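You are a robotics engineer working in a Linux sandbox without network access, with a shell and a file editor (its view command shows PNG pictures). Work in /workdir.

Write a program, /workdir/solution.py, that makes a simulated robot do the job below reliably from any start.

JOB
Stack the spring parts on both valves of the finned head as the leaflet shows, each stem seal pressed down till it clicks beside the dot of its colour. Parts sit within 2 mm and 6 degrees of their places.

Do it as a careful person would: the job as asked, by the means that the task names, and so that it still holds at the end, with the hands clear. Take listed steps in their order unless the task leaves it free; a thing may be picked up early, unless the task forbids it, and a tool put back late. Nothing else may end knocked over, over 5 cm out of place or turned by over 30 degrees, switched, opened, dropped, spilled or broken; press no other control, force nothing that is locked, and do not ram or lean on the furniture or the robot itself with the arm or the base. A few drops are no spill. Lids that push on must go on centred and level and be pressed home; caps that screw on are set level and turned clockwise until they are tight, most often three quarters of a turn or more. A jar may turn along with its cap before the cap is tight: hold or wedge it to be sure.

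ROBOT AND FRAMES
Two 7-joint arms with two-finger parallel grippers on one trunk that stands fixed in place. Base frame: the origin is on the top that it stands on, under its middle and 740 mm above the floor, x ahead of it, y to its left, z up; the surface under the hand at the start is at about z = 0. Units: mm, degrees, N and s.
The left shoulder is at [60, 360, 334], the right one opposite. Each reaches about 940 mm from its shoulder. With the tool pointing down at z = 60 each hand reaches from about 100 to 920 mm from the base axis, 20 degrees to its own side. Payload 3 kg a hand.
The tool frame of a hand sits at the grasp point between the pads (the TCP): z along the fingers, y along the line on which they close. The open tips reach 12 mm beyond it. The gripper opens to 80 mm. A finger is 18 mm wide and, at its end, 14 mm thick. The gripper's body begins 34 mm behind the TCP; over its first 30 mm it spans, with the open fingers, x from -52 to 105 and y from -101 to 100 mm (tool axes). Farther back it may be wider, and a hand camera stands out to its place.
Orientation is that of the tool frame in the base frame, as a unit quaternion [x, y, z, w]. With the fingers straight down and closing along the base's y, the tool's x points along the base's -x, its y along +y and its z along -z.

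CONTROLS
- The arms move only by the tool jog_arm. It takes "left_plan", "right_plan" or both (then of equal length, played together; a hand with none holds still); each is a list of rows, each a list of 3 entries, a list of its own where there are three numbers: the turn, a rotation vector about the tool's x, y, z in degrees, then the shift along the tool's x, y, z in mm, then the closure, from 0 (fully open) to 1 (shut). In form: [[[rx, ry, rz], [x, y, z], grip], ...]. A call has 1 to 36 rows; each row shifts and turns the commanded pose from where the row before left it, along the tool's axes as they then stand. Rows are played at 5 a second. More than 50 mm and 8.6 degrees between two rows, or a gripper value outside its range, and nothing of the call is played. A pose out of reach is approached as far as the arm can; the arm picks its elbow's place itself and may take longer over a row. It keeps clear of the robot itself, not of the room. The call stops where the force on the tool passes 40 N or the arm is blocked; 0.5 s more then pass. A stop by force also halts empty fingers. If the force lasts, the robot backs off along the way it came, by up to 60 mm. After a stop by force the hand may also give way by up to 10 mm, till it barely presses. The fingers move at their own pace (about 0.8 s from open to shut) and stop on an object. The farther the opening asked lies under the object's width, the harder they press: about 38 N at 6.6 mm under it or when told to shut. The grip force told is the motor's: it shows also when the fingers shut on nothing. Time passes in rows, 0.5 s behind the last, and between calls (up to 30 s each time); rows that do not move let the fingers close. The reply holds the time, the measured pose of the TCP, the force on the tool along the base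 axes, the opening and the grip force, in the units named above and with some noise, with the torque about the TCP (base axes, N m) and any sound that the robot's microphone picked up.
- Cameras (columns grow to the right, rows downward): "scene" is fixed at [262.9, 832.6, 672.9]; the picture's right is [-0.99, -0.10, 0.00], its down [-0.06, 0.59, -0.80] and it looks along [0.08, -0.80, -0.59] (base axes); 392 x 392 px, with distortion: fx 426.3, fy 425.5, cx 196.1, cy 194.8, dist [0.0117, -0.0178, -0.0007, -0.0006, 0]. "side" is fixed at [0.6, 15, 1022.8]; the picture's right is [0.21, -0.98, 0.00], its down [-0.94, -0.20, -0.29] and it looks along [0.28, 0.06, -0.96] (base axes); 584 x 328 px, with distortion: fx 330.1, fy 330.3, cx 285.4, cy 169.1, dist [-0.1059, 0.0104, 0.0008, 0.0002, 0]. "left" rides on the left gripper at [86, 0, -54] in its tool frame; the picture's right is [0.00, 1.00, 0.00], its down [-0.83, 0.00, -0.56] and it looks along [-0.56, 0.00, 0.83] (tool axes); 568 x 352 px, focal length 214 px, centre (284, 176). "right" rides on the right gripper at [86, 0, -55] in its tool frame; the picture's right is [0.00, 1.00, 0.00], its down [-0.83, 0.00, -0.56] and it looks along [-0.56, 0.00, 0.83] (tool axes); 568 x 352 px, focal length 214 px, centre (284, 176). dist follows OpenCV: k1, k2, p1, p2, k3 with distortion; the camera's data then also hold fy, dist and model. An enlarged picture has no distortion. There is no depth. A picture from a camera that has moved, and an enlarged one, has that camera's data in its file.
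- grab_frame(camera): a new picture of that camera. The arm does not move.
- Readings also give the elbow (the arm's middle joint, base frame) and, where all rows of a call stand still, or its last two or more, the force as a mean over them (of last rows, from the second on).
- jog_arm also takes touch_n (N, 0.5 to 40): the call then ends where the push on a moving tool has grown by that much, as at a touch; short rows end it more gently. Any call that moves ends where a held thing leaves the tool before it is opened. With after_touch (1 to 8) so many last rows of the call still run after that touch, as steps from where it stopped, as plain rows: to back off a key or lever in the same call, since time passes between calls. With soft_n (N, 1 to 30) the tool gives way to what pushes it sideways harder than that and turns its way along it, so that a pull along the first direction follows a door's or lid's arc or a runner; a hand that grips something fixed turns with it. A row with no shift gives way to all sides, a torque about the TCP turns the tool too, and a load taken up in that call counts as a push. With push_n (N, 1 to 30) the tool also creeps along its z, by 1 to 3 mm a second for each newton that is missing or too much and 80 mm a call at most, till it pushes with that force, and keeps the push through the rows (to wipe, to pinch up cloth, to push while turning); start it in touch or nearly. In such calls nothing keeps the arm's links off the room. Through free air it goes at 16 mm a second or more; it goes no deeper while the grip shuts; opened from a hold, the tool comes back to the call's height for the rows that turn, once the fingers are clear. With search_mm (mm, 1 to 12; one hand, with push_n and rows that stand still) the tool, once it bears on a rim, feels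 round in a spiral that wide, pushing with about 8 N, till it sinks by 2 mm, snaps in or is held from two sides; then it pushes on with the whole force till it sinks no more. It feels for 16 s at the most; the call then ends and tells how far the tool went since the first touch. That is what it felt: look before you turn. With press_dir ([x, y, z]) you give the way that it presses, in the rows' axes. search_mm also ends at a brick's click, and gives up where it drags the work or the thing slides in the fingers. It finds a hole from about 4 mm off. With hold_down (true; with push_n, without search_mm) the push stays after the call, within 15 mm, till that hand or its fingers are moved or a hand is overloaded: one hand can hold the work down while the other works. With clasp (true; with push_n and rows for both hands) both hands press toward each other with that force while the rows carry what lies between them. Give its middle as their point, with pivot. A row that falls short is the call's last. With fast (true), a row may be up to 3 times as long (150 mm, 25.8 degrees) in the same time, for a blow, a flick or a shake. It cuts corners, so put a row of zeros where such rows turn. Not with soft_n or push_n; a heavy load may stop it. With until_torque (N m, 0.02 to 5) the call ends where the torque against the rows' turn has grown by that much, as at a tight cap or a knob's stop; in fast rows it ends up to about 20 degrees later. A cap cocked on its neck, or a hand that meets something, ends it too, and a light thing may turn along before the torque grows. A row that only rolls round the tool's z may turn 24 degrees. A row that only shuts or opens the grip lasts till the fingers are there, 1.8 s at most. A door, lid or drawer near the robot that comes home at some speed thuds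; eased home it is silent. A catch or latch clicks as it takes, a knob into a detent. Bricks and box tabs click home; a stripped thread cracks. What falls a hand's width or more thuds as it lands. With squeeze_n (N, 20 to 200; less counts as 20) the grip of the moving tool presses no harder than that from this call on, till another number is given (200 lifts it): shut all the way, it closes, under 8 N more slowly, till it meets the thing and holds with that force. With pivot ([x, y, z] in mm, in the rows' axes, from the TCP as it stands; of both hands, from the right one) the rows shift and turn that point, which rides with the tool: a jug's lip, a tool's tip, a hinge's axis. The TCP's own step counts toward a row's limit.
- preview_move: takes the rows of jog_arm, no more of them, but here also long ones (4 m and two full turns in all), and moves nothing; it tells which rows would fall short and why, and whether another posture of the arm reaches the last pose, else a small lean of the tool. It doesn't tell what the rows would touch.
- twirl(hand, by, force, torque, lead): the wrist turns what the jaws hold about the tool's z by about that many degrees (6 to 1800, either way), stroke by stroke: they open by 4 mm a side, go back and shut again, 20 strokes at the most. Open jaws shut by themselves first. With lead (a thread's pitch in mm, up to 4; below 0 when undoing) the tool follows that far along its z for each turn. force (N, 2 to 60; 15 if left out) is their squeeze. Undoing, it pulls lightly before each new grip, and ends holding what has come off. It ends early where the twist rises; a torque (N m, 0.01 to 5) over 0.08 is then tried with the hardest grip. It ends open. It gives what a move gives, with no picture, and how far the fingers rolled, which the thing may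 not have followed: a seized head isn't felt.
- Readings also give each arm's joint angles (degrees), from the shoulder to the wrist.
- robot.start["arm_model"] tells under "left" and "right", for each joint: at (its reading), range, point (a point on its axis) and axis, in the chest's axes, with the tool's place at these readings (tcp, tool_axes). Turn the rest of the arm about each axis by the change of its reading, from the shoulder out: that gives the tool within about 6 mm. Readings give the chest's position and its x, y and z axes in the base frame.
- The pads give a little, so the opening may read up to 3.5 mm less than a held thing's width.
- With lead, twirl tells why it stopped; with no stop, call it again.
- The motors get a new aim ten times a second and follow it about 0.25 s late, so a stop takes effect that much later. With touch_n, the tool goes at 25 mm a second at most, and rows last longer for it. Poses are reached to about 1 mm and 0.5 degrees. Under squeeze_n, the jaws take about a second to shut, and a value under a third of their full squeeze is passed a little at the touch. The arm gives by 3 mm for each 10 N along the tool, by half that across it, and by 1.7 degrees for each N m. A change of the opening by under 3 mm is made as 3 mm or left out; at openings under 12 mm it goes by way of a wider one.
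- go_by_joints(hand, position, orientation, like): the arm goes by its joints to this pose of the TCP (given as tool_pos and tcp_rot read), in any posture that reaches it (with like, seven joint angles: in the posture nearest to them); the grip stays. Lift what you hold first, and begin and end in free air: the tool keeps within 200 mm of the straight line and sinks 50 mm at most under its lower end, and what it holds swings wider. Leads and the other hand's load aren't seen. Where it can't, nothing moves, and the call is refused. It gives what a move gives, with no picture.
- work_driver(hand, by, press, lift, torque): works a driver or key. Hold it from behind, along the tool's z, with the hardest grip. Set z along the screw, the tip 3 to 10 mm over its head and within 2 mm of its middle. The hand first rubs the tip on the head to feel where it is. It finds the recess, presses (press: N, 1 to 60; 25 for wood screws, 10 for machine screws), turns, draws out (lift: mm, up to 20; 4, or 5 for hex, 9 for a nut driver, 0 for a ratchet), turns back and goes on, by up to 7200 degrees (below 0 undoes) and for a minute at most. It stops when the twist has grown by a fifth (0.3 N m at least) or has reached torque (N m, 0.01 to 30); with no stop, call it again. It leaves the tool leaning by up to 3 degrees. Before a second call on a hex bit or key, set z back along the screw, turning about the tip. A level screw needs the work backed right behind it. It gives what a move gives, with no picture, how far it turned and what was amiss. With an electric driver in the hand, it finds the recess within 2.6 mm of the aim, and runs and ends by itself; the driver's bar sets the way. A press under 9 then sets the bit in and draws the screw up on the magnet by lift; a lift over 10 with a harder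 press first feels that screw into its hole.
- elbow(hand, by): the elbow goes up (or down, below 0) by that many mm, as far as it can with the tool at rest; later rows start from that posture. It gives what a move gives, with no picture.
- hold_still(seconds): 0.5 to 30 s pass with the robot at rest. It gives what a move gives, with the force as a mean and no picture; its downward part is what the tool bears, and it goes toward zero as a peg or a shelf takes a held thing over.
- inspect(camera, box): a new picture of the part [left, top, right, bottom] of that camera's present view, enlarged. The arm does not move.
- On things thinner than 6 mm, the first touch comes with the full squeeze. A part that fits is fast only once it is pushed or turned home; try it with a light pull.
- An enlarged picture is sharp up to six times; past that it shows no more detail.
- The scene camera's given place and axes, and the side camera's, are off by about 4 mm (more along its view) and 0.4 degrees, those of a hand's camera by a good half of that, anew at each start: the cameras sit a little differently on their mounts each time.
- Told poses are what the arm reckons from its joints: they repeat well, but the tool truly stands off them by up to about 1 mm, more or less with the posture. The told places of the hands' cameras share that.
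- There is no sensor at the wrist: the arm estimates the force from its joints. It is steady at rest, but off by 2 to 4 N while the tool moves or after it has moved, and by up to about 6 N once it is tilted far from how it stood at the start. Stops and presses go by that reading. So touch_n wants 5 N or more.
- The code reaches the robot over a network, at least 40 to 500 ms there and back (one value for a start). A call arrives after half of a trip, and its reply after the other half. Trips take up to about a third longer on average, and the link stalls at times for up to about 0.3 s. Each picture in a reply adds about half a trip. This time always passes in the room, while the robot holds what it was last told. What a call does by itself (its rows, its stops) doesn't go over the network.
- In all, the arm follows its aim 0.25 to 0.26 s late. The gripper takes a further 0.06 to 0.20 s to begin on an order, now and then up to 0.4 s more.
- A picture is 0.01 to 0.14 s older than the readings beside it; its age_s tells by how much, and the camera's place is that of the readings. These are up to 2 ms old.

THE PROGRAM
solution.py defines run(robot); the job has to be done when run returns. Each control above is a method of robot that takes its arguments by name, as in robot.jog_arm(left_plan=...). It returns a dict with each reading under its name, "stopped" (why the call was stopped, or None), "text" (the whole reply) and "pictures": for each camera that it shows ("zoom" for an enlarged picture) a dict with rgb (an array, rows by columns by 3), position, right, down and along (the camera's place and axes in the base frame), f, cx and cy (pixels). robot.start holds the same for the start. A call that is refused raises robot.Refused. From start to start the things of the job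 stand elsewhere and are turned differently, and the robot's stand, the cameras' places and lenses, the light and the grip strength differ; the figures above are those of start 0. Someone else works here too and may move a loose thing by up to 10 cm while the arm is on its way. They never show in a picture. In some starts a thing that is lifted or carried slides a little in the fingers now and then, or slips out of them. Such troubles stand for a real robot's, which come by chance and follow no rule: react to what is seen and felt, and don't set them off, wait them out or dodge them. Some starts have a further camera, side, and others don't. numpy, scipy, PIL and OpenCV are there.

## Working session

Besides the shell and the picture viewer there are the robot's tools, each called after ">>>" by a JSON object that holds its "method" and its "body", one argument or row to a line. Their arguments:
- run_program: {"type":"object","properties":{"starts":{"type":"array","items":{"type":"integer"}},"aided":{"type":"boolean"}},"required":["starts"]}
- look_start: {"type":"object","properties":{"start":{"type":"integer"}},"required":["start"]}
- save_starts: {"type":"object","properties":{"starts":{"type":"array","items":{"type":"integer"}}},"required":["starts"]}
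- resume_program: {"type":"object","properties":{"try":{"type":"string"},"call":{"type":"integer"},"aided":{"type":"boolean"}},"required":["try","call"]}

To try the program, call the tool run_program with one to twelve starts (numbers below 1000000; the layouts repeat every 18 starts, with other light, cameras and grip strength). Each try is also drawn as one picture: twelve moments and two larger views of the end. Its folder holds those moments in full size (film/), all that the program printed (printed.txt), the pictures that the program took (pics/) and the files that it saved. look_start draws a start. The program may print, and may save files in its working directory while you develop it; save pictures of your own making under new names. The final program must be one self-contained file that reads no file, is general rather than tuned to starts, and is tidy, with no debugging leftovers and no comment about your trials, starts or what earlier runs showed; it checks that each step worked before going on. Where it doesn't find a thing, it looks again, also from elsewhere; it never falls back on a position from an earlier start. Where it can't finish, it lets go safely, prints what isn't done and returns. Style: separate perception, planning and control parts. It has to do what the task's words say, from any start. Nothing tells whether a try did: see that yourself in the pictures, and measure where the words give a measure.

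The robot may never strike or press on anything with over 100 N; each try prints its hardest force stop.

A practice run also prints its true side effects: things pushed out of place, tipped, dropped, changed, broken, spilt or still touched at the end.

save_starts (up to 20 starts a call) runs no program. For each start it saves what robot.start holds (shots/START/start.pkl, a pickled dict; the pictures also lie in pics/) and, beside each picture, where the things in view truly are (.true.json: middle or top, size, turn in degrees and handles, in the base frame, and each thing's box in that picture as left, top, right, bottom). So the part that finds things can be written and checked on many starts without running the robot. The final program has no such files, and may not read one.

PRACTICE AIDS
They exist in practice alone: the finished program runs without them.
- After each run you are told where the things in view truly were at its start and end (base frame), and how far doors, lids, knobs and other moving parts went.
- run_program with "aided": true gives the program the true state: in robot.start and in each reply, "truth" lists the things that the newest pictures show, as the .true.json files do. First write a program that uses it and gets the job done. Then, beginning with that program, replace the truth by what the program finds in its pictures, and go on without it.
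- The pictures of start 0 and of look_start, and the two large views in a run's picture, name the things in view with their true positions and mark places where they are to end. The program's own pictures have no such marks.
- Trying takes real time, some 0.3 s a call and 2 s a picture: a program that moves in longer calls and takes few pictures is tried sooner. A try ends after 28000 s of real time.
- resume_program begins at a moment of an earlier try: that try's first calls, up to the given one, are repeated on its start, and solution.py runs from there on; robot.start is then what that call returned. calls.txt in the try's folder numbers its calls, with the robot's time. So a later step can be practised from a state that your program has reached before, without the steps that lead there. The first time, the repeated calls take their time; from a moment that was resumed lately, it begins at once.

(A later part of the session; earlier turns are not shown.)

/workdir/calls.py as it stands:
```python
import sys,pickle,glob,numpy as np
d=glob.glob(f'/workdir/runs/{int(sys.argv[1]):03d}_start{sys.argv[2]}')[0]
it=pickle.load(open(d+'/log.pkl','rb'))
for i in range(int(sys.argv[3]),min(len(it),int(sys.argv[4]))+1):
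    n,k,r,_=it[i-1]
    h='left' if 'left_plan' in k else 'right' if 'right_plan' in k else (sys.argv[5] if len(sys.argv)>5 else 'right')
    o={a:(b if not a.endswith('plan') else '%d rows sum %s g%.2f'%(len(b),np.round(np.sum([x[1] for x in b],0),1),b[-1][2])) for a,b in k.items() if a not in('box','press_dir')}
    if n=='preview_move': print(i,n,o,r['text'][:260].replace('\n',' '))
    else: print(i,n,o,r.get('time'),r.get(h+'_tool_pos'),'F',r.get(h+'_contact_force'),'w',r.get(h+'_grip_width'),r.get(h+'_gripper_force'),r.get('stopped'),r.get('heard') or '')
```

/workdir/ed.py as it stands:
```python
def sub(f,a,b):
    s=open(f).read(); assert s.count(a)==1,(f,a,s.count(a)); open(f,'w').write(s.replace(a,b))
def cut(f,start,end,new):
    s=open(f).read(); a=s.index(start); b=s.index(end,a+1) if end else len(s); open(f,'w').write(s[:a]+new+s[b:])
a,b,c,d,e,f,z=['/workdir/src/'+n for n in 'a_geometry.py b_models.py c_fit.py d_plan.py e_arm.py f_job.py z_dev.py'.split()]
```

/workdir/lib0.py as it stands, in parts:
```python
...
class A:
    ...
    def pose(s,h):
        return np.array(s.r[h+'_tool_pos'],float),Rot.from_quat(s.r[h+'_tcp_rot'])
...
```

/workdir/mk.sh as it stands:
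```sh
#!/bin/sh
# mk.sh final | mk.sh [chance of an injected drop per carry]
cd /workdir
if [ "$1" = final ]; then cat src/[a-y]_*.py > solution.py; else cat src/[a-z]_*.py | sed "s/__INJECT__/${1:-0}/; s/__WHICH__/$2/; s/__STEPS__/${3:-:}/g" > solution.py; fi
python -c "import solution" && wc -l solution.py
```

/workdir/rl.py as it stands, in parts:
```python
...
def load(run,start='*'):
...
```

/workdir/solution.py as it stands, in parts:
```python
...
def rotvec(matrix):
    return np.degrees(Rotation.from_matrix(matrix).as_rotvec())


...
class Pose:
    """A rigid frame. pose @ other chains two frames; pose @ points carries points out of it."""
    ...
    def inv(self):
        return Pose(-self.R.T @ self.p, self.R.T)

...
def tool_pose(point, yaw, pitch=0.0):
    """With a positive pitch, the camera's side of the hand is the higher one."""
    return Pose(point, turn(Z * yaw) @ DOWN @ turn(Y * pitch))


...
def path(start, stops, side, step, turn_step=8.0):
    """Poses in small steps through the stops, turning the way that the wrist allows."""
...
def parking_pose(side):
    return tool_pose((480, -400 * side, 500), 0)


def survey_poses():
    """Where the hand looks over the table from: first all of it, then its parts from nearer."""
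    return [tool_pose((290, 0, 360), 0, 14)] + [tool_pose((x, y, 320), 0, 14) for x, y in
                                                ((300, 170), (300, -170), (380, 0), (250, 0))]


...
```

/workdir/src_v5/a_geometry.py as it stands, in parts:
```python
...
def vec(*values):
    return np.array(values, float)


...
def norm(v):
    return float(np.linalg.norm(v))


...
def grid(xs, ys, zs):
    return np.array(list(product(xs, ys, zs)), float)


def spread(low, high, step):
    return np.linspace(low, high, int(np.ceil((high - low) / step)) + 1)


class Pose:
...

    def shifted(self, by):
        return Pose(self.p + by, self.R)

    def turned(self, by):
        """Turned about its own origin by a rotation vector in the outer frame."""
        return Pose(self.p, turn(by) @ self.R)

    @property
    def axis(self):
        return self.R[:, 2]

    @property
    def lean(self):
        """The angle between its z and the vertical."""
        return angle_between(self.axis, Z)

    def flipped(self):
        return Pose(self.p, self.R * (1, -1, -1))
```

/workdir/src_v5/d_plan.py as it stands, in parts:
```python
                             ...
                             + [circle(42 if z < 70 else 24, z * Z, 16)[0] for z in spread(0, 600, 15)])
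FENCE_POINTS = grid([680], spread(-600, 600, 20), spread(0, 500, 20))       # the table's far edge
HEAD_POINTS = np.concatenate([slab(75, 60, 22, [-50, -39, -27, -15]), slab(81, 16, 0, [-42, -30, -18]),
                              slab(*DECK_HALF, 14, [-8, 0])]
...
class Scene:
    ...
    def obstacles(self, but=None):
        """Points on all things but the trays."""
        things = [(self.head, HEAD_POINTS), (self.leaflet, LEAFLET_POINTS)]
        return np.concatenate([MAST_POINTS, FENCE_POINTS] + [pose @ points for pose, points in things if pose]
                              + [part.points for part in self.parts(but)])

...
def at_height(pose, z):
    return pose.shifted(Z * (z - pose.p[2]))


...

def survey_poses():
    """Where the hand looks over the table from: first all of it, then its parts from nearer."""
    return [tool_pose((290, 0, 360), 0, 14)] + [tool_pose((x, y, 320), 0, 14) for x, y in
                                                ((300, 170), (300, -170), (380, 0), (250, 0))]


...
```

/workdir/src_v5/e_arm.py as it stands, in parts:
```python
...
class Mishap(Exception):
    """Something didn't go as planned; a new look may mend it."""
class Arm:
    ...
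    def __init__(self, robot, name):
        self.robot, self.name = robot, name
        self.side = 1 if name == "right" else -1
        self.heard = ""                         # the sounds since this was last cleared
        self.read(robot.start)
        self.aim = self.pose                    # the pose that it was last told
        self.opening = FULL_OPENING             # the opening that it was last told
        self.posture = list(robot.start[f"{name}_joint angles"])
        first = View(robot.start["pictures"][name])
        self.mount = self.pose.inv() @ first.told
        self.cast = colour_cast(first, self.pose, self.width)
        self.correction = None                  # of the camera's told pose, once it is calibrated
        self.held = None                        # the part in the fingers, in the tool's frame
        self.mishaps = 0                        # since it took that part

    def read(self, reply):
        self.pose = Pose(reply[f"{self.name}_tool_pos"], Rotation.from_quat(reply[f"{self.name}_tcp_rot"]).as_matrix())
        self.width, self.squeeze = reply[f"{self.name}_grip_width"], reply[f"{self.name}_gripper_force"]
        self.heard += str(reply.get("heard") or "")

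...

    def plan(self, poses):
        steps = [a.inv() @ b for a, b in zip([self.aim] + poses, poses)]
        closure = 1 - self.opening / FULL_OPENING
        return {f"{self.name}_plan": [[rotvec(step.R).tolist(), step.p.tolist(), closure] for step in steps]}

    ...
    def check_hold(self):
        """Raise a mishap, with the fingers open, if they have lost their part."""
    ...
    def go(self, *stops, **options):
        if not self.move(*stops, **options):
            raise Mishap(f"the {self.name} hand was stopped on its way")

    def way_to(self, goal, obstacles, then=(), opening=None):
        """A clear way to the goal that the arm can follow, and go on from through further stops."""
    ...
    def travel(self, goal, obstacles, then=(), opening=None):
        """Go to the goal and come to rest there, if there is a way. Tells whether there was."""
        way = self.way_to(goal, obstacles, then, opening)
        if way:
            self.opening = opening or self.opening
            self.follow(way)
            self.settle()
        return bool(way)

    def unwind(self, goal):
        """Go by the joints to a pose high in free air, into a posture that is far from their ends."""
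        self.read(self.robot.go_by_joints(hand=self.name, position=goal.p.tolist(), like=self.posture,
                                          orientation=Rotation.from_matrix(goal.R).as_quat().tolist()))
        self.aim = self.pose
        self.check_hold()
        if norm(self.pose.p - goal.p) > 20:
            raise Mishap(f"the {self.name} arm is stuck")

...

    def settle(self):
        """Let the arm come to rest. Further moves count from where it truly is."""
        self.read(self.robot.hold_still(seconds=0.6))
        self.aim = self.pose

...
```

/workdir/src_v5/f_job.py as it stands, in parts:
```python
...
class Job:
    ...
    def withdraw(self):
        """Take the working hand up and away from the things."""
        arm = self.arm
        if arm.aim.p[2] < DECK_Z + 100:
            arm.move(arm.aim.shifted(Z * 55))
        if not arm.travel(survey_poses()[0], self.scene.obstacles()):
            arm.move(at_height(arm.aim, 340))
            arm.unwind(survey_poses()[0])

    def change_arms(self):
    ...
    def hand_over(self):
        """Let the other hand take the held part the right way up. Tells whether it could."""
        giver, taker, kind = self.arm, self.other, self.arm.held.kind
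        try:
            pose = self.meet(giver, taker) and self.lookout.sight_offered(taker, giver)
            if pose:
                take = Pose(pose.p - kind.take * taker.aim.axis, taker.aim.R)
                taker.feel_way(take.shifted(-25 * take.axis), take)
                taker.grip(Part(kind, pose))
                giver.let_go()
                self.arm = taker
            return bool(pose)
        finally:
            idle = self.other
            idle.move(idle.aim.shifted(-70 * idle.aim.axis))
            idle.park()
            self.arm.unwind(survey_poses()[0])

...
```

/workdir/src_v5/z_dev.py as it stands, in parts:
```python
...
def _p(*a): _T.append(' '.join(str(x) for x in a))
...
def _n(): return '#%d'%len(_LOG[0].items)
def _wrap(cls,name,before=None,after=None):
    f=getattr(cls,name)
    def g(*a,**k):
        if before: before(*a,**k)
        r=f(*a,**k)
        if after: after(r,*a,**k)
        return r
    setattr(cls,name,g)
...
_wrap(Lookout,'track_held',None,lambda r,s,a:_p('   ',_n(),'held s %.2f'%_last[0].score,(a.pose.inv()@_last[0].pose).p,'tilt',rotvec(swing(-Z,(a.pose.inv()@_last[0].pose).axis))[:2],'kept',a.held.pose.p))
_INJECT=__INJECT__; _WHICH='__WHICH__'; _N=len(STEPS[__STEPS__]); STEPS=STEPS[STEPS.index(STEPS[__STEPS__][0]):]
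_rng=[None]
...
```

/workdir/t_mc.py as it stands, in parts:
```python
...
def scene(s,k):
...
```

View /tmp/a.png

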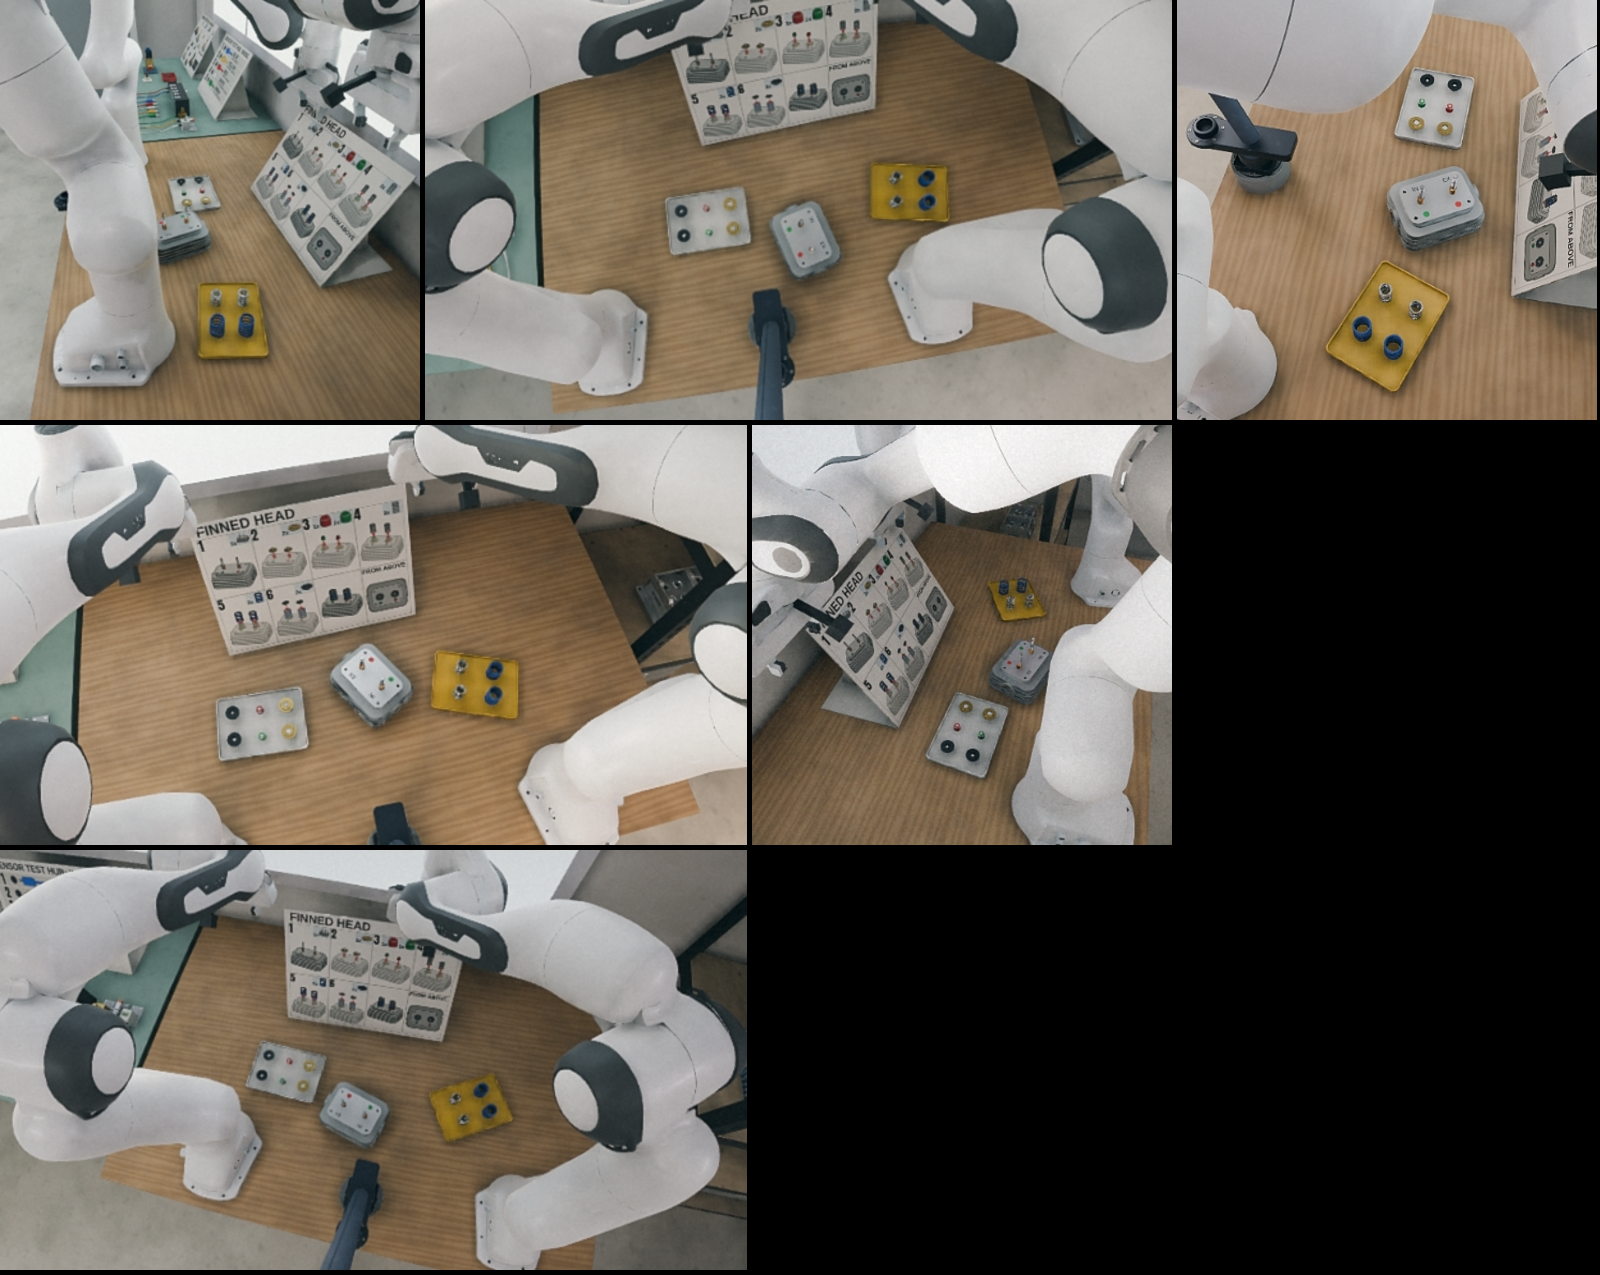

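View /workdir/runs/039_start135/film.png

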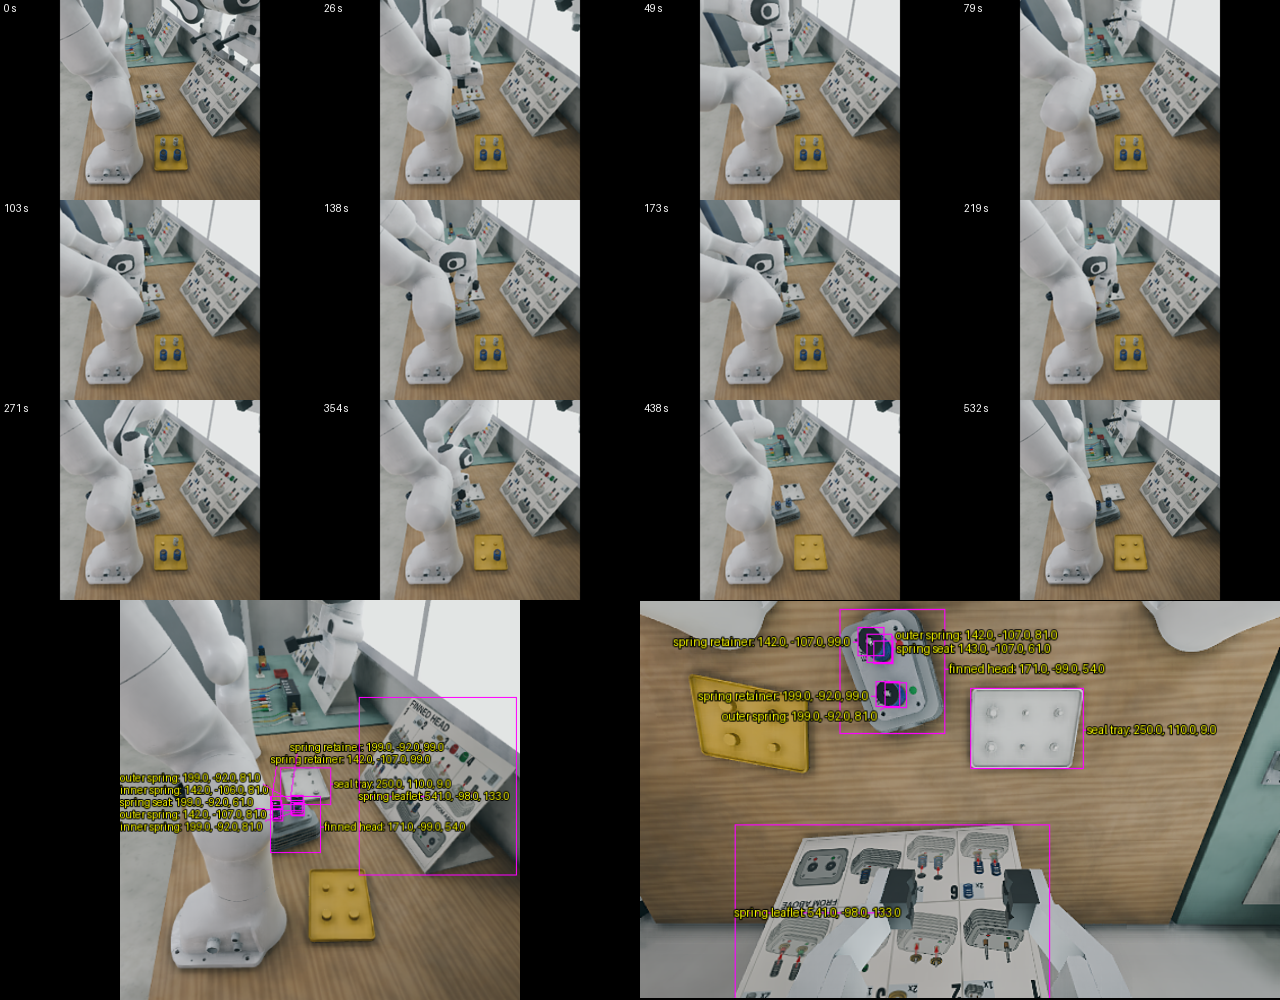

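```bash
cd /workdir && cat > elb.py <<'E'
import sys,pickle,glob,numpy as np
np.set_printoptions(suppress=True,precision=0,linewidth=200)
for run in sys.argv[1:]:
  for d in sorted(glob.glob(f'runs/{int(run):03d}_start*')):
    it=pickle.load(open(d+'/log.pkl','rb'))
    s=d.split('start')[1]+' '
    for h,sg in (('left',1),('right',-1)):
        E=np.array([r[h+'_elbow'] for n,k,r,_ in it if h+'_elbow' in r]); J=np.array([r[h+'_joint angles'] for n,k,r,_ in it if h+'_elbow' in r])
        s+=' | %s out %.0f back %.0f J3 %.0f..%.0f'%(h,(E[:,1]*sg).max(),E[:,0].min(),J[:,2].min(),J[:,2].max())
        prev=None; u=[]
        for n,k,r,_ in it:
            if n=='go_by_joints' and k['hand']==h: u.append(int(np.abs(np.array(prev)-r[h+'_joint angles']).max()))
            if h+'_elbow' in r: prev=r[h+'_joint angles']
        s+=' unw %s'%u
    print(s)
E
python elb.py 37 38 39
```

```text
101  | left out 437 back -82 J3 -28..65 unw [39, 28] | right out 385 back -25 J3 -11..46 unw [0, 0]
102  | left out 440 back 3 J3 -28..62 unw [21, 2] | right out 479 back -140 J3 -2..56 unw [5, 0]
103  | left out 413 back -69 J3 -21..80 unw [29, 4] | right out 449 back -88 J3 -10..47 unw [0, 0]
104  | left out 476 back -164 J3 -6..85 unw [10, 27] | right out 444 back -52 J3 -29..132 unw [13, 35]
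105  | left out 433 back -71 J3 -26..71 unw [37, 25] | right out 430 back -24 J3 -26..34 unw [2, 29]
106  | left out 428 back -71 J3 -26..63 unw [36, 25] | right out 434 back -36 J3 -27..40 unw [16, 38]
107  | left out 609 back 3 J3 -32..130 unw [19, 5, 147] | right out 486 back -129 J3 -6..63 unw [0, 14, 36]
108  | left out 579 back -134 J3 -8..140 unw [12, 128] | right out 585 back -27 J3 -18..137 unw [0, 148]
109  | left out 607 back -100 J3 -24..142 unw [34, 126] | right out 380 back -90 J3 -9..102 unw [8, 2]
110  | left out 591 back -12 J3 -24..135 unw [34, 126] | right out 441 back -26 J3 -29..44 unw [12, 41]
111  | left out 458 back 3 J3 -33..26 unw [19, 0] | right out 418 back -79 J3 -3..67 unw [5, 14]
112  | left out 450 back -36 J3 -31..38 unw [44, 33] | right out 439 back -51 J3 -10..44 unw [0, 8]
113  | left out 422 back -21 J3 -24..101 unw [34, 5] | right out 418 back -28 J3 -9..141 unw [14, 6]
114  | left out 561 back -49 J3 -49..66 unw [45, 46] | right out 483 back -44 J3 -8..142 unw [5, 13]
115  | left out 441 back -74 J3 -29..160 unw [41, 26] | right out 458 back -116 J3 -4..55 unw [7, 0]
116  | left out 413 back -67 J3 -21..68 unw [30, 24] | right out 383 back -86 J3 -10..81 unw [16, 31]
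117  | left out 637 back 3 J3 -34..132 unw [16, 154] | right out 535 back -207 J3 -2..135 unw [4, 0]
118  | left out 419 back -68 J3 -22..66 unw [32, 23] | right out 384 back -66 J3 -10..58 unw [0, 26]
119  | left out 400 back -99 J3 -16..72 unw [24, 40] | right out 437 back -32 J3 -9..141 unw [13, 4]
120  | left out 458 back -8 J3 -33..62 unw [47, 24] | right out 476 back -137 J3 -2..54 unw [5, 0]
121  | left out 448 back -73 J3 -19..125 unw [28, 6] | right out 448 back -118 J3 -14..73 unw [14, 0]
122  | left out 489 back -135 J3 -12..72 unw [18, 28] | right out 430 back 1 J3 -22..134 unw [4, 25]
123  | left out 431 back -60 J3 -26..67 unw [37, 21] | right out 443 back -37 J3 -30..40 unw [7, 41]
124  | left out 544 back 3 J3 -48..28 unw [40, 19] | right out 440 back -7 J3 -28..28 unw [0, 26]
125  | left out 617 back 3 J3 -33..130 unw [40, 132] | right out 481 back -138 J3 -4..63 unw [4, 19]
126  | left out 581 back -134 J3 -8..138 unw [13, 127] | right out 428 back -25 J3 -18..137 unw [0, 28]
127  | left out 426 back -95 J3 -24..144 unw [34, 39] | right out 382 back -82 J3 -9..67 unw [7, 10]
128  | left out 589 back -8 J3 -26..136 unw [36, 127] | right out 431 back 3 J3 -26..30 unw [0, 22]
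129  | left out 448 back 1 J3 -31..29 unw [24, 4] | right out 417 back -76 J3 -4..60 unw [8, 0]
130  | left out 433 back -40 J3 -26..38 unw [28, 38] | right out 433 back -71 J3 -7..132 unw [12, 0]
131  | left out 415 back -85 J3 -21..108 unw [30, 40, 18] | right out 414 back -100 J3 -12..78 unw [13, 4, 155, 19]
132  | left out 433 back -67 J3 -27..83 unw [38, 23] | right out 387 back -103 J3 -3..71 unw [6, 19]
133  | left out 583 back 2 J3 -31..139 unw [37, 132] | right out 459 back -119 J3 -4..55 unw [8, 7]
134  | left out 448 back -54 J3 -31..61 unw [43, 12] | right out 418 back -32 J3 -9..141 unw [8, 15]
135  | left out 640 back 3 J3 -35..141 unw [31, 78, 29, 142] | right out 531 back -223 J3 -3..134 unw [5, 1]
136  | left out 429 back -52 J3 -26..66 unw [36, 17] | right out 417 back -18 J3 -22..43 unw [6, 13]
```

```bash
cd /workdir && python - <<'E'
import pickle,numpy as np
np.set_printoptions(suppress=True,precision=0,linewidth=200)
it=pickle.load(open('runs/039_start135/log.pkl','rb'))
last=None
for i,(n,k,r,_) in enumerate(it[:380],1):
    if 'left_elbow' in r:
        J=np.array(r['left_joint angles'])
        if last is None or np.abs(J-last).max()>18:
            print(i,n,np.array(r['left_tool_pos']),J,np.array(r['left_elbow'])); last=J
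E
```

```text
1 jog_arm [557.  48. 420.] [ 27.   4.   5. 100.  -0.  76.  32.] [151. 305. 643.]
6 jog_arm [289.   0. 360.] [ 36. -18.  15. 132.  16.  75.  45.] [ 30. 355. 659.]
14 jog_arm [170. -97. 317.] [ 42. -15.  33. 134.   9.  58.  69.] [ 20. 335. 657.]
18 jog_arm [171. -98. 317.] [  60.  -13.   16.  134.    4.   58. -102.] [ 44. 341. 660.]
22 jog_arm [169. -98. 163.] [ 58.   4.  18. 143.  -2.  33. -97.] [ 90. 263. 644.]
26 jog_arm [171. -97. 162.] [ 60.   4.  16. 143.  -2.  34. -22.] [ 90. 262. 644.]
30 jog_arm [170. -97. 162.] [ 63.   4.  13. 143.  -2.  33.  78.] [ 89. 262. 644.]
34 jog_arm [290.   1. 360.] [ 58. -18.  -5. 132.  10.  73.  50.] [ 57. 378. 660.]
36 jog_arm [480. 401. 501.] [ 42. -32. -35. 118. -18.  89.  12.] [ 10. 468. 638.]
37 go_by_joints [480. 400. 500.] [ 10. -25. -12. 119.  -5.  86.  -0.] [  3. 388. 654.]
208 jog_arm [292.   0. 360.] [ 27. -19.  23. 132.  18.  76.  43.] [ 19. 345. 658.]
221 jog_arm [ 303. -312.  131.] [ 51.  46.  25.  85. -21.  54.  51.] [210. 123. 501.]
232 jog_arm [ 144. -104.  145.] [ -3.  42.  80. 138. -59.  52.  45.] [287. 290. 558.]
251 jog_arm [ 278. -322.  130.] [ 31.  64.  60.  82. -57.  68.  24.] [281. 143. 438.]
262 jog_arm [198. -90. 145.] [-10.  42.  81. 139. -58.  51.  37.] [293. 320. 560.]
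306 jog_arm [ 295. -379.  131.] [ 38.  76.  67.  60. -58.  74. -59.] [263. 108. 379.]
318 jog_arm [ 141. -105.  150.] [ -6.  50.  85. 141. -75.  56.  86.] [315. 305. 531.]
332 jog_arm [ 265. -393.  130.] [ 46.  77.  66.  54. -65.  80.  19.] [226.  82. 374.]
343 jog_arm [196. -91. 151.] [-12.  50.  84. 138. -64.  58.  87.] [319. 330. 530.]
357 jog_arm [290.  -0. 360.] [-44.  56. 115. 130. -35.  85.  90.] [286. 476. 539.]
359 jog_arm [480. 400. 499.] [-82.  75. 133. 112. -55. 121.  47.] [162. 640. 468.]
360 go_by_joints [566. 312. 484.] [-75.  24. 103.  96. -36. 105. -32.] [167. 448. 630.]
362 jog_arm [290.  -1. 360.] [-84.  22. 141. 132.  -2.  73.  61.] [119. 416. 650.]
374 jog_arm [481. 399. 502.] [-107.   50.  131.  116.  -36.  100.   29.] [ 58. 577. 578.]
375 go_by_joints [516. 289. 453.] [-78.  36. 104. 100. -17. 107.  42.] [175. 509. 601.]
377 jog_arm [290.  -0. 359.] [-72.  28. 130. 132.  -9.  74.  67.] [151. 434. 639.]
```

```bash
cd /workdir && python - <<'E'
import pickle,glob,numpy as np
np.set_printoptions(suppress=True,precision=0,linewidth=200)
for d in sorted(glob.glob('runs/03[0-9]_start*')):
    try: it=pickle.load(open(d+'/log.pkl','rb'))
    except: continue
    prev=None
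    for i,(n,k,r,_) in enumerate(it,1):
        if n=='go_by_joints':
            h=k['hand']
            if np.linalg.norm(np.array(prev[h+'_tool_pos'])-k['position'])>20:
                print(d[5:],i,h,np.array(prev[h+'_tool_pos']),np.array(prev[h+'_joint angles']),np.array(prev[h+'_elbow']),'->',np.array(k['position']),np.array(r[h+'_joint angles']),'%.1f'%(r['time']-prev['time']),(r['stopped'] or '')[:30])
        if 'left_elbow' in r: prev=r
E
```

```text
035_start11 372 left [340.   8. 252.] [-70.  36. 109. 163.  -8.   4. -48.] [189. 490. 604.] -> [290.   0. 360.] [  9. -22.  39. 131.  24.  79.  38.] 4.6 
035_start11 397 left [340.   9. 250.] [  37.  -16.   13.  155.   81.   29. -110.] [ 40. 352. 660.] -> [290.   0. 360.] [ 10. -22.  39. 131.  24.  78.  38.] 4.5 
035_start11 422 left [340.   9. 250.] [  35.  -16.   14.  155.   81.   30. -110.] [ 38. 350. 660.] -> [290.   0. 360.] [ 10. -22.  38. 131.  24.  78.  38.] 4.6 
035_start11 447 left [340.   9. 250.] [  35.  -16.   15.  155.   81.   30. -109.] [ 37. 351. 660.] -> [290.   0. 360.] [ 10. -22.  39. 131.  24.  78.  37.] 4.5 
035_start11 472 left [340.   9. 250.] [  36.  -16.   14.  155.   80.   30. -109.] [ 38. 352. 660.] -> [290.   0. 360.] [ 10. -22.  38. 131.  24.  78.  38.] 4.5 
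035_start11 497 left [340.  10. 250.] [  35.  -16.   14.  155.   81.   30. -110.] [ 38. 351. 660.] -> [290.   0. 360.] [  9. -22.  39. 131.  24.  79.  37.] 4.5 
035_start11 523 left [340.   8. 250.] [  37.  -16.   13.  155.   81.   29. -110.] [ 41. 352. 660.] -> [290.   0. 360.] [ 10. -22.  38. 131.  24.  78.  38.] 4.5 
035_start11 548 left [341.   9. 250.] [  36.  -16.   14.  155.   81.   30. -110.] [ 39. 351. 660.] -> [290.   0. 360.] [ 10. -22.  38. 131.  24.  78.  37.] 4.5 
035_start11 573 left [340.   9. 251.] [  37.  -16.   13.  155.   81.   29. -110.] [ 39. 353. 660.] -> [290.   0. 360.] [ 10. -22.  39. 131.  24.  78.  38.] 4.5 
035_start11 598 left [340.   8. 251.] [  38.  -16.   11.  155.   80.   29. -110.] [ 42. 354. 660.] -> [290.   0. 360.] [ 10. -22.  39. 131.  24.  78.  37.] 4.5 
035_start11 623 left [341.   9. 250.] [  37.  -16.   12.  155.   80.   30. -109.] [ 41. 352. 660.] -> [290.   0. 360.] [  9. -22.  39. 131.  24.  79.  37.] 4.5 
035_start2 443 left [340.  11. 262.] [  48.   -6.  -18.  161.  117.   76. -134.] [108. 345. 657.] -> [290.   0. 360.] [  8. -23.  40. 131.  25.  79.  37.] 4.9 
035_start7 503 left [339.  11. 261.] [ 115.  -60.  -86.  157.  104.   26. -153.] [248. 572. 496.] -> [290.   0. 360.] [ 31. -18.  20. 132.  17.  76.  43.] 5.5 
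036_start11 408 right [341.  -8. 269.] [  70.  -20.  -20.  156.   73.   22. -106.] [  74. -403.  658.] -> [290.   0. 360.] [ 29. -18.  22. 131.  18.  76.  43.] 4.5 
036_start14 1437 right [342. -98. 400.] [-62.  61. 125. 132. -36.  94.  80.] [ 239. -551.  529.] -> [ 480. -400.  500.] [ 10. -25. -12. 119.  -5.  86.  -1.] 5.6 
039_start131 314 right [340. -10. 264.] [  47.  -18.    1.  156.   80.   29. -110.] [  45. -374.  660.] -> [290.   0. 360.] [ 38. -18.  14. 131.  15.  75.  45.] 4.5 
```

```bash
cd /workdir && python calls.py 39 135 352 360 left | cut -c1-220 && grep -n "^35[2-9]\|^ *35[2-9]" runs/039_start135/calls.txt | cut -c1-150 | head; cat src/[a-d]_*.py > /tmp/base.py; cat > /tmp/t.py <<'E'

np.set_printoptions(suppress=True,precision=0,linewidth=200)
def run(robot):
    h='left'; side=-1
    st={}
    def show(tag,r):
        st['pose']=Pose(r[h+'_tool_pos'],Rotation.from_quat(r[h+'_tcp_rot']).as_matrix())
        print(tag,r['time'],np.round(r[h+'_tool_pos'],1).tolist(),np.array(r[h+'_joint angles']),np.array(r[h+'_elbow']),r.get('stopped'))
        return r
    def move(*stops):
        poses=path(st['pose'],list(stops),side,45)
        steps=[a.inv()@b for a,b in zip([st['pose']]+poses,poses)]
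        robot.jog_arm(**{h+'_plan':[[rotvec(s.R).tolist(),s.p.tolist(),0.5] for s in steps]})
        return show('move',robot.hold_still(seconds=0.6))
    show('start',robot.hold_still(seconds=0.5))
    r=show('elbow',robot.elbow(hand=h,by=300)); print(r['text'][-500:])
    r=show('elbow',robot.elbow(hand=h,by=300)); print(r['text'][-300:])
    move(survey_poses()[0])
    r=show('elbow',robot.elbow(hand=h,by=300)); print(r['text'][-300:])
    move(parking_pose(side))
    r=show('elbow',robot.elbow(hand=h,by=300)); print(r['text'][-300:])
    move(survey_poses()[0])
    move(tool_pose((280,-380,200),0))
    r=show('elbow',robot.elbow(hand=h,by=300)); print(r['text'][-300:])
    move(tool_pose((170,-100,200),0))
    r=show('elbow',robot.elbow(hand=h,by=300)); print(r['text'][-300:])
    move(survey_poses()[0])
    move(parking_pose(side))
E
cat /tmp/base.py /tmp/t.py > solution.py
```

```text
352 jog_arm {'left_plan': '2 rows sum [ -0.1   0.  -65.7] g0.53'} 388.6 [199.8, -92.0, 158.0] F [-0.8, 0.0, -0.9] w 37.6 0.1 None 
353 hold_still {'seconds': 0.6} 389.7 [199.6, -92.0, 158.0] F [-0.8, 0.2, -1.0] w 37.6 0.0 None 
354 inspect {'camera': 'left'} None None F None w None None None 
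355 inspect {'camera': 'left'} None None F None w None None None 
356 preview_move {'left_plan': '4 rows sum [ -36.6  110.1 -209.4] g0.53'} every row is in reach
357 jog_arm {'left_plan': '6 rows sum [ -37.   108.7 -210.1] g0.53'} 395.5 [289.9, -0.2, 360.5] F [0.2, -0.7, -0.6] w 37.6 0.0 None 
358 hold_still {'seconds': 0.6} 396.7 [290.1, -0.3, 360.5] F [0.1, -0.4, -0.9] w 37.6 0.1 None 
359 jog_arm {'left_plan': '11 rows sum [-169.8  400.4 -162.3] g0.53'} 399.5 [479.8, 400.3, 498.9] F [-0.3, -1.1, -0.1] w 37.6 0.1 None 
360 go_by_joints {'hand': 'left', 'position': [480.0, 400.0, 500.0], 'like': [27.7, 10.1, 4.5, 114.8, -1.0, 55.1, 32.7], 'orientation': [0.0, 1.0, 0.0, 0.0]} 402.5 [565.5, 311.8, 484.1] F [1.6, -0.6, -0.9] w 37.6 0.1 sto
352:352 388.6 s jog_arm
353:353 389.7 s hold_still
354:354 389.8 s inspect
355:355 390.0 s inspect
356:356 393.7 s preview_move
357:357 395.5 s jog_arm
358:358 396.7 s hold_still
359:359 399.5 s jog_arm
```

>>> {"method": "resume_program", "body": {
  "try": "039_start135",
  "call": 353
}}

```text
start 135: the program ran to its end; ended at 424 s after 21 calls; force stops 1, the hardest at 40 N; side effects: none; picture: runs/040_start135/film.png
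truly, at the start (base frame, mm): finned head middle [171.0, -98.0, 54.0], turned -166.0 degrees; spring seat middle [222.0, 55.0, 16.0], turned -90.0 degrees; inner spring middle [225.0, -312.0, 23.0], turned -101.0 degrees; outer spring middle [212.0, -381.0, 25.0], turned -101.0 degrees; spring retainer middle [222.0, 165.0, 16.0], turned -90.0 degrees; spring seat middle [278.0, 55.0, 16.0], turned -90.0 degrees; inner spring middle [280.0, -323.0, 23.0], turned -101.0 degrees; outer spring middle [267.0, -392.0, 25.0], turned -101.0 degrees; spring retainer middle [278.0, 165.0, 16.0], turned -90.0 degrees; red stem seal middle [278.0, 110.0, 11.0], turned -90.0 degrees; spring leaflet middle [541.0, -98.0, 133.0], turned -86.0 degrees; seal tray middle [250.0, 110.0, 9.0], turned -90.0 degrees; spring tray middle [246.0, -352.0, 8.0], turned -101.0 degrees
truly, at the end (base frame, mm): finned head middle [171.0, -99.0, 54.0], turned -165.0 degrees; spring seat middle [143.0, -107.0, 61.0], turned -150.0 degrees; inner spring middle [142.0, -106.0, 81.0], turned -148.0 degrees; outer spring middle [142.0, -107.0, 81.0], turned 3.0 degrees; spring retainer middle [222.0, 165.0, 16.0], turned -90.0 degrees; spring seat middle [199.0, -92.0, 61.0], turned -90.0 degrees; inner spring middle [199.0, -92.0, 81.0], turned -101.0 degrees; outer spring middle [199.0, -92.0, 81.0], turned -56.0 degrees; spring retainer middle [278.0, 165.0, 16.0], turned -90.0 degrees
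ight_grip_width: 23.4
right_gripper_force: 0.1
right_joint angles: [-9.0, -24.4, 2.8, 119.0, 1.1, 85.3, -6.4]
right_elbow: [5.9, -347.0, 656.1]
chest position: [-0.1, -0.0, 333.9]
chest axes: [[1.0, 0.0, 0.0], [0.0, 1.0, 0.0], [0.0, 0.0, 1.0]]
stops so far: 1, the hardest at 40 N
move 396.7 [290.5, -0.8, 360.4] [ 19. -20.  31. 131.  20.  77.  41.] [  9. 333. 655.] None
elbow 397.6 [290.5, -0.8, 360.4] [ 19. -20.  31. 131.  20.  77.  41.] [  9. 333. 655.] None
.15, -0.14, -0.14]
right_grip_width: 23.4
right_gripper_force: 0.1
right_joint angles: [-9.0, -24.4, 2.8, 119.0, 1.1, 85.3, -6.4]
right_elbow: [5.9, -347.0, 656.1]
chest position: [-0.1, -0.0, 333.9]
chest axes: [[1.0, 0.0, 0.0], [0.0, 1.0, 0.0], [0.0, 0.0, 1.0]]
stops so far: 1, the hardest at 40 N
move 401.5 [479.9, 400.3, 499.8] [  1. -24.  -5. 119.  -2.  86.  -3.] [  4. 369. 656.] None
elbow 402.4 [480.0, 400.3, 499.8] [  1. -24.  -5. 119.  -2.  86.  -3.] [  4. 369. 656.] None
.11, -0.05, -0.07]
right_grip_width: 23.4
right_gripper_force: 0.0
right_joint angles: [-9.0, -24.4, 2.8, 119.0, 1.1, 85.3, -6.4]
right_elbow: [5.9, -347.0, 656.1]
chest position: [-0.1, -0.0, 333.9]
chest axes: [[1.0, 0.0, 0.0], [0.0, 1.0, 0.0], [0.0, 0.0, 1.0]]
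stops so far: 1, the hardest at 40 N
move 407.0 [291.0, 0.1, 360.3] [ 19. -20.  30. 131.  20.  77.  41.] [  7. 334. 655.] None
move 410.9 [278.0, -379.5, 199.5] [ 57.  54.  29.  60. -25.  71.  83.] [190.  88. 460.] None
elbow 411.9 [277.9, -379.5, 199.5] [ 62.  52.  21.  61. -17.  70.  80.] [176.  85. 466.] None
0.02, -0.11, 0.06]
right_grip_width: 23.4
right_gripper_force: 0.0
right_joint angles: [-9.0, -24.4, 2.8, 119.0, 1.1, 85.3, -6.4]
right_elbow: [5.9, -347.0, 656.1]
chest position: [-0.1, -0.0, 333.9]
chest axes: [[1.0, 0.0, 0.0], [0.0, 1.0, 0.0], [0.0, 0.0, 1.0]]
stops so far: 1, the hardest at 40 N
move 416.3 [168.3, -101.5, 199.5] [ 27.  -1.  50. 141.   1.  39.  76.] [ 73. 283. 651.] None
elbow 417.2 [168.3, -101.5, 199.5] [ 27.  -1.  50. 141.   1.  39.  76.] [ 73. 283. 651.] None
[0.08, -0.12, 0.0]
right_grip_width: 23.4
right_gripper_force: 0.1
right_joint angles: [-9.0, -24.4, 2.8, 119.0, 1.1, 85.3, -6.4]
right_elbow: [5.9, -347.0, 656.1]
chest position: [-0.1, -0.0, 333.9]
chest axes: [[1.0, 0.0, 0.0], [0.0, 1.0, 0.0], [0.0, 0.0, 1.0]]
stops so far: 1, the hardest at 40 N
move 420.1 [290.8, -0.3, 359.1] [ 23. -19.  27. 131.  20.  76.  42.] [ 14. 338. 657.] None
move 424.0 [480.6, 400.1, 499.5] [  4. -24.  -8. 119.  -3.  86.  -3.] [  5. 376. 655.] None
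```

```bash
cd /workdir && grep -E "^(start|move|elbow)" runs/040_start135/printed.txt
```

```text
start 390.8 [199.5, -91.8, 157.8] [-13.  50.  85. 137. -64.  59.  85.] [320. 335. 530.] None
elbow 392.5 [199.4, -92.0, 157.9] [  4.  12.  66. 142. -19.  34.  56.] [151. 277. 636.] None
elbow 393.8 [199.2, -92.0, 157.9] [ 28.   6.  44. 143.  -8.  33.  48.] [116. 266. 642.] None
move 396.7 [290.5, -0.8, 360.4] [ 19. -20.  31. 131.  20.  77.  41.] [  9. 333. 655.] None
elbow 397.6 [290.5, -0.8, 360.4] [ 19. -20.  31. 131.  20.  77.  41.] [  9. 333. 655.] None
move 401.5 [479.9, 400.3, 499.8] [  1. -24.  -5. 119.  -2.  86.  -3.] [  4. 369. 656.] None
elbow 402.4 [480.0, 400.3, 499.8] [  1. -24.  -5. 119.  -2.  86.  -3.] [  4. 369. 656.] None
move 407.0 [291.0, 0.1, 360.3] [ 19. -20.  30. 131.  20.  77.  41.] [  7. 334. 655.] None
move 410.9 [278.0, -379.5, 199.5] [ 57.  54.  29.  60. -25.  71.  83.] [190.  88. 460.] None
elbow 411.9 [277.9, -379.5, 199.5] [ 62.  52.  21.  61. -17.  70.  80.] [176.  85. 466.] None
move 416.3 [168.3, -101.5, 199.5] [ 27.  -1.  50. 141.   1.  39.  76.] [ 73. 283. 651.] None
elbow 417.2 [168.3, -101.5, 199.5] [ 27.  -1.  50. 141.   1.  39.  76.] [ 73. 283. 651.] None
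move 420.1 [290.8, -0.3, 359.1] [ 23. -19.  27. 131.  20.  76.  42.] [ 14. 338. 657.] None
move 424.0 [480.6, 400.1, 499.5] [  4. -24.  -8. 119.  -3.  86.  -3.] [  5. 376. 655.] None
```

```bash
cd /workdir && cat > fk.py <<'E'
import pickle,numpy as np
from scipy.spatial.transform import Rotation as Ro
M=pickle.load(open('/workdir/shots/0/start.pkl','rb'))['arm_model']
def fk(h,q):
    m=M[h]; P=np.array(m['point']+[m['tcp']],float); A=np.array(m['axis'],float); R=np.array(m['tool_axes']).T
    for i in range(7):
        r=Ro.from_rotvec(A[i]/np.linalg.norm(A[i])*np.radians(q[i]-m['at'][i])).as_matrix()
        P[i+1:]=(P[i+1:]-P[i])@r.T+P[i]; A[i+1:]=A[i+1:]@r.T; R=r@R
    return P+[0,0,334],R
E
python - <<'E'
from fk import *
np.set_printoptions(suppress=True,precision=0,linewidth=200)
it=pickle.load(open('runs/039_start135/log.pkl','rb'))
print({k:v for k,v in it[355][2].items()})
cases=[('left',[-70,36,109,163,-8,4,-48],[9,-22,39,131,24,79,38]),('left',[37,-16,13,155,81,29,-110],[10,-22,39,131,24,78,38]),('left',[48,-6,-18,161,117,76,-134],[8,-23,40,131,25,79,37]),
('left',[115,-60,-86,157,104,26,-153],[31,-18,20,132,17,76,43]),('right',[47,-18,1,156,80,29,-110],[38,-18,14,131,15,75,45]),
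('left',[-81.6,75.4,133.1,112.4,-54.8,121.1,46.6],[10,-25,-12,119,-5,86,0]),('left',[-107.2,50,130.7,115.9,-36.2,99.5,28.6],[10,-25,-12,119,-5,86,0]),('left',[-84,22,141,132,-2,73,61],[31,-18,20,132,17,76,43])]
for h,a,b in cases:
    Q=[np.array(a)*(1-t)+t*np.array(b) for t in np.linspace(0,1,21)]
    P=np.array([fk(h,q)[0] for q in Q])
    print(h,'tcp',P[:,7].min(0),P[:,7].max(0),'wrist',P[:,6].min(0),P[:,6].max(0),'elbow',P[:,3].min(0),P[:,3].max(0))
E
```

```text
{'stopped': None, 'text': 'every row is in reach', 'every row is in reach': '', 'pics': {}}
left tcp [290.   3. 136.] [342.  54. 357.] wrist [315.   2. 232.] [369.  73. 454.] elbow [ -6. 293. 606.] [200. 487. 654.]
left tcp [285. -44. 249.] [338.   6. 358.] wrist [311.  -6. 323.] [339.  73. 455.] elbow [ -7. 319. 651.] [ 41. 351. 660.]
left tcp [261. -27. 259.] [339.  10. 360.] wrist [312.   1. 259.] [339. 110. 457.] elbow [-12. 317. 650.] [109. 349. 660.]
left tcp [287. -13. 262.] [389.  27. 491.] wrist [312.   1. 262.] [399. 126. 531.] elbow [ 16. 348. 497.] [249. 577. 659.]
right tcp [283. -14. 261.] [342.  41. 367.] wrist [312. -84. 332.] [342.   6. 464.] elbow [  31. -373.  659.] [  46. -358.  660.]
left tcp [469. 249. 237.] [496. 400. 499.] wrist [480. 205. 303.] [540. 401. 599.] elbow [  3. 344. 468.] [260. 640. 661.]
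left tcp [479. 328. 269.] [509. 399. 502.] wrist [480. 307. 349.] [553. 399. 602.] elbow [  3. 342. 578.] [193. 577. 660.]
left tcp [275.  -3. 229.] [292.  15. 357.] wrist [312. -18. 318.] [322.   1. 454.] elbow [ 25. 290. 649.] [145. 413. 659.]
```

```bash
cd /workdir && python - <<'E'
from fk import *
np.set_printoptions(suppress=True,precision=0,linewidth=200)
for j4 in (100,105,110,115,120):
    P,R=fk('left',[50,0,0,j4,0,180-j4,50]); print(j4,P[7],np.hypot(*(P[7,:2]-[60,360])),R[:,2].round(2))
import json,glob
ys=[]
for f in sorted(glob.glob('shots/*/pics/*.true.json')):
    t=json.load(open(f)); 
    for th in (t if isinstance(t,list) else t.get('things',[])):
        m=th.get('middle') or th.get('top')
        if m: ys.append((th['name'],*m))
for n in sorted({y[0] for y in ys}):
    A=np.array([y[1:] for y in ys if y[0]==n]); print(n,A.min(0),A.max(0))
E
grep -n "def likely_spots" -A28 src/c_fit.py
```

```text
100 [422. -71. 458.] 562.997934828048 [ 0. -0. -1.]
105 [422. -71. 423.] 562.7726001744032 [ 0. -0. -1.]
110 [420. -69. 389.] 559.561836426155 [ 0. -0. -1.]
115 [416. -64. 356.] 553.3900794343833 [ 0. -0. -1.]
120 [410. -57. 322.] 544.3042999967638 [ 0. -0. -1.]
366:def likely_spots(view, cue, kind, head, leaflet, known):
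367-    """Where the cue hints at a part of this kind, on the table or on the head, other than the known parts."""
368-    spots, _ = Map(view, kind.stock_z).spots(cue, kind.shape.radius, leaflet, 16)
369-    spots = spots[~hidden(spots, view.camera.p, view.screens)]
370-    raised = view.on_level(view.project(spots), DECK_Z + kind.shape.height / 2)
371-    spots = np.where(on_head(view, spots, head)[:, None], raised, spots)
372-    return [spot for spot, ray in zip(spots, unit(spots - view.camera.p))
373-            if all(norm(np.cross(part.pose.p - spot, ray)) > 0.9 * part.kind.shape.extent for part in known)]
374-
375-
376-def leaflet_scores(view, table, frame, feet, margin):
377-    """For each place of the leaflet's foot: is the table's colour before it and beside it, and none on it?"""
378-    def share(ups, alongs):
379-        points = np.array([up * (unit(LEAFLET_TOP) if up > 0 else X) + along * Y for up, along in product(ups, alongs)])
380-        uv = view.project(feet[:, None] + points @ frame.T)
381-        seen = view.shows(uv)
382-        cols, rows = np.rint(uv * seen[..., None]).astype(int).transpose(2, 0, 1)
383-        return np.where(seen, table[rows, cols], 0.5).mean(1)
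384-
385-    half = LEAFLET_WIDTH / 2
386-    across = np.linspace(margin - half, half - margin, 21)
387-    ends = share([margin, 20], [-half - margin, half + margin])
388-    return share([-margin], across) + ends - 2 * share([margin, 40, 80], across) - share([20, 40], across[::20])
389-
390-
391-def find_leaflet(view):
392-    """The pose of the leaflet's front foot, or None."""
393-    plan = Map(view, 0.0)
394-    warmth = view.colours[..., 0] + view.colours[..., 1]
```

```bash
cd /workdir && python - <<'E'
from ed import *
sub(d,'''FENCE_POINTS = grid([680], spread(-600, 600, 20), spread(0, 500, 20))       # the table's far edge
''','''FENCE_POINTS = np.concatenate([grid([680], spread(-580, 580, 20), spread(0, 500, 20)),      # the table's edges
                               grid(spread(0, 680, 20), [-580, 580], spread(0, 500, 20))])
''')
sub(d,'''def survey_poses():''','''def neutral_pose(side):
    """Here the upper arm is upright, so it can roll against the shoulder while the hand stays in its place."""
    return tool_pose((380, 90 * side, 360), 0)


def survey_poses():''')
sub(e,'''        self.posture = list(robot.start[f"{name}_joint angles"])
''','''        self.first_joints = self.joints
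''')
sub(e,'''        self.heard += str(''','''        self.joints = vec(*reply[f"{self.name}_joint angles"])
        self.heard += str(''')
sub(e,'''    def plan(self, poses):''','''    @property
    def is_wound(self):
        """Whether the upper arm or the forearm has rolled far toward the end of its joint."""
        return np.abs(self.joints[[2, 4]]).max() > 100

    @property
    def elbow_is_aside(self):
        """Whether the plane of upper arm and forearm leans by more than some 20 degrees."""
        return abs(np.prod(np.sin(np.radians(self.joints[1:3])))) > 0.35

    def plan(self, poses):''')
sub(e,'''        way = self.way_to(goal, obstacles, then, opening)
''','''        self.raise_elbow()
        way = self.way_to(goal, obstacles, then, opening)
''')
cut(e,'    def unwind(self, goal):','    def settle(self):','''    def raise_elbow(self):
        """An elbow that has swung aside would go on outward in the next moves, and might meet the room."""
        for _ in range(2):
            if self.elbow_is_aside:
                self.robot.elbow(hand=self.name, by=300)
                self.settle()

    def unwind(self):
        """Go up into free air, and there by the joints into a posture that is far from their ends."""
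        goal = neutral_pose(self.side)
        self.raise_elbow()
        self.move(at_height(self.aim, goal.p[2]), goal)
        self.raise_elbow()
        self.robot.go_by_joints(hand=self.name, position=goal.p.tolist(), like=self.first_joints.tolist(),
                                orientation=Rotation.from_matrix(goal.R).as_quat().tolist())
        self.settle()
        self.check_hold()
        if norm(self.pose.p - goal.p) > 20:
            raise Mishap(f"the {self.name} arm is stuck")

    def park(self):
        """Take the hand out of the other one's way, in stages, unless it is there."""
        goal = parking_pose(self.side)
        if norm(self.pose.p - goal.p) > 20:
            for stop in path(self.aim, [goal], self.side, 160, 45):
                self.raise_elbow()
                self.move(stop)

''')
sub(f,'''        if not arm.travel(survey_poses()[0], self.scene.obstacles()):
            arm.move(at_height(arm.aim, 340))
            arm.unwind(survey_poses()[0])
''','''        if not arm.travel(survey_poses()[0], self.scene.obstacles()) or arm.is_wound:
            arm.unwind()
''')
sub(f,"self.arm.unwind(survey_poses()[0])","self.arm.unwind()")
sub(z,"_INJECT=__INJECT__","""_wrap(Arm,'unwind',lambda s:_p(' UNWIND',_n(),s.name,s.joints),lambda r,s:_p(' unwound',_n(),s.joints))
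_INJECT=__INJECT__""")
E
grep -n "def vec" -A3 src/a_geometry.py; grep -n "posture" src/*.py; ./mk.sh
```

```text
28:def vec(*values):
29-    return np.array(values, float)
30-
31-
src/e_arm.py:104:            if "no clear posture" in verdict:
src/e_arm.py:135:        """Go up into free air, and there by the joints into a posture that is far from their ends."""
2030 solution.py
```

```bash
cd /workdir && python - <<'E'
from ed import *
sub(e,'''                self.raise_elbow()
                self.move(stop)
''','''                self.raise_elbow()
                self.go(stop)
''')
E
./mk.sh
```

```text
2030 solution.py
```

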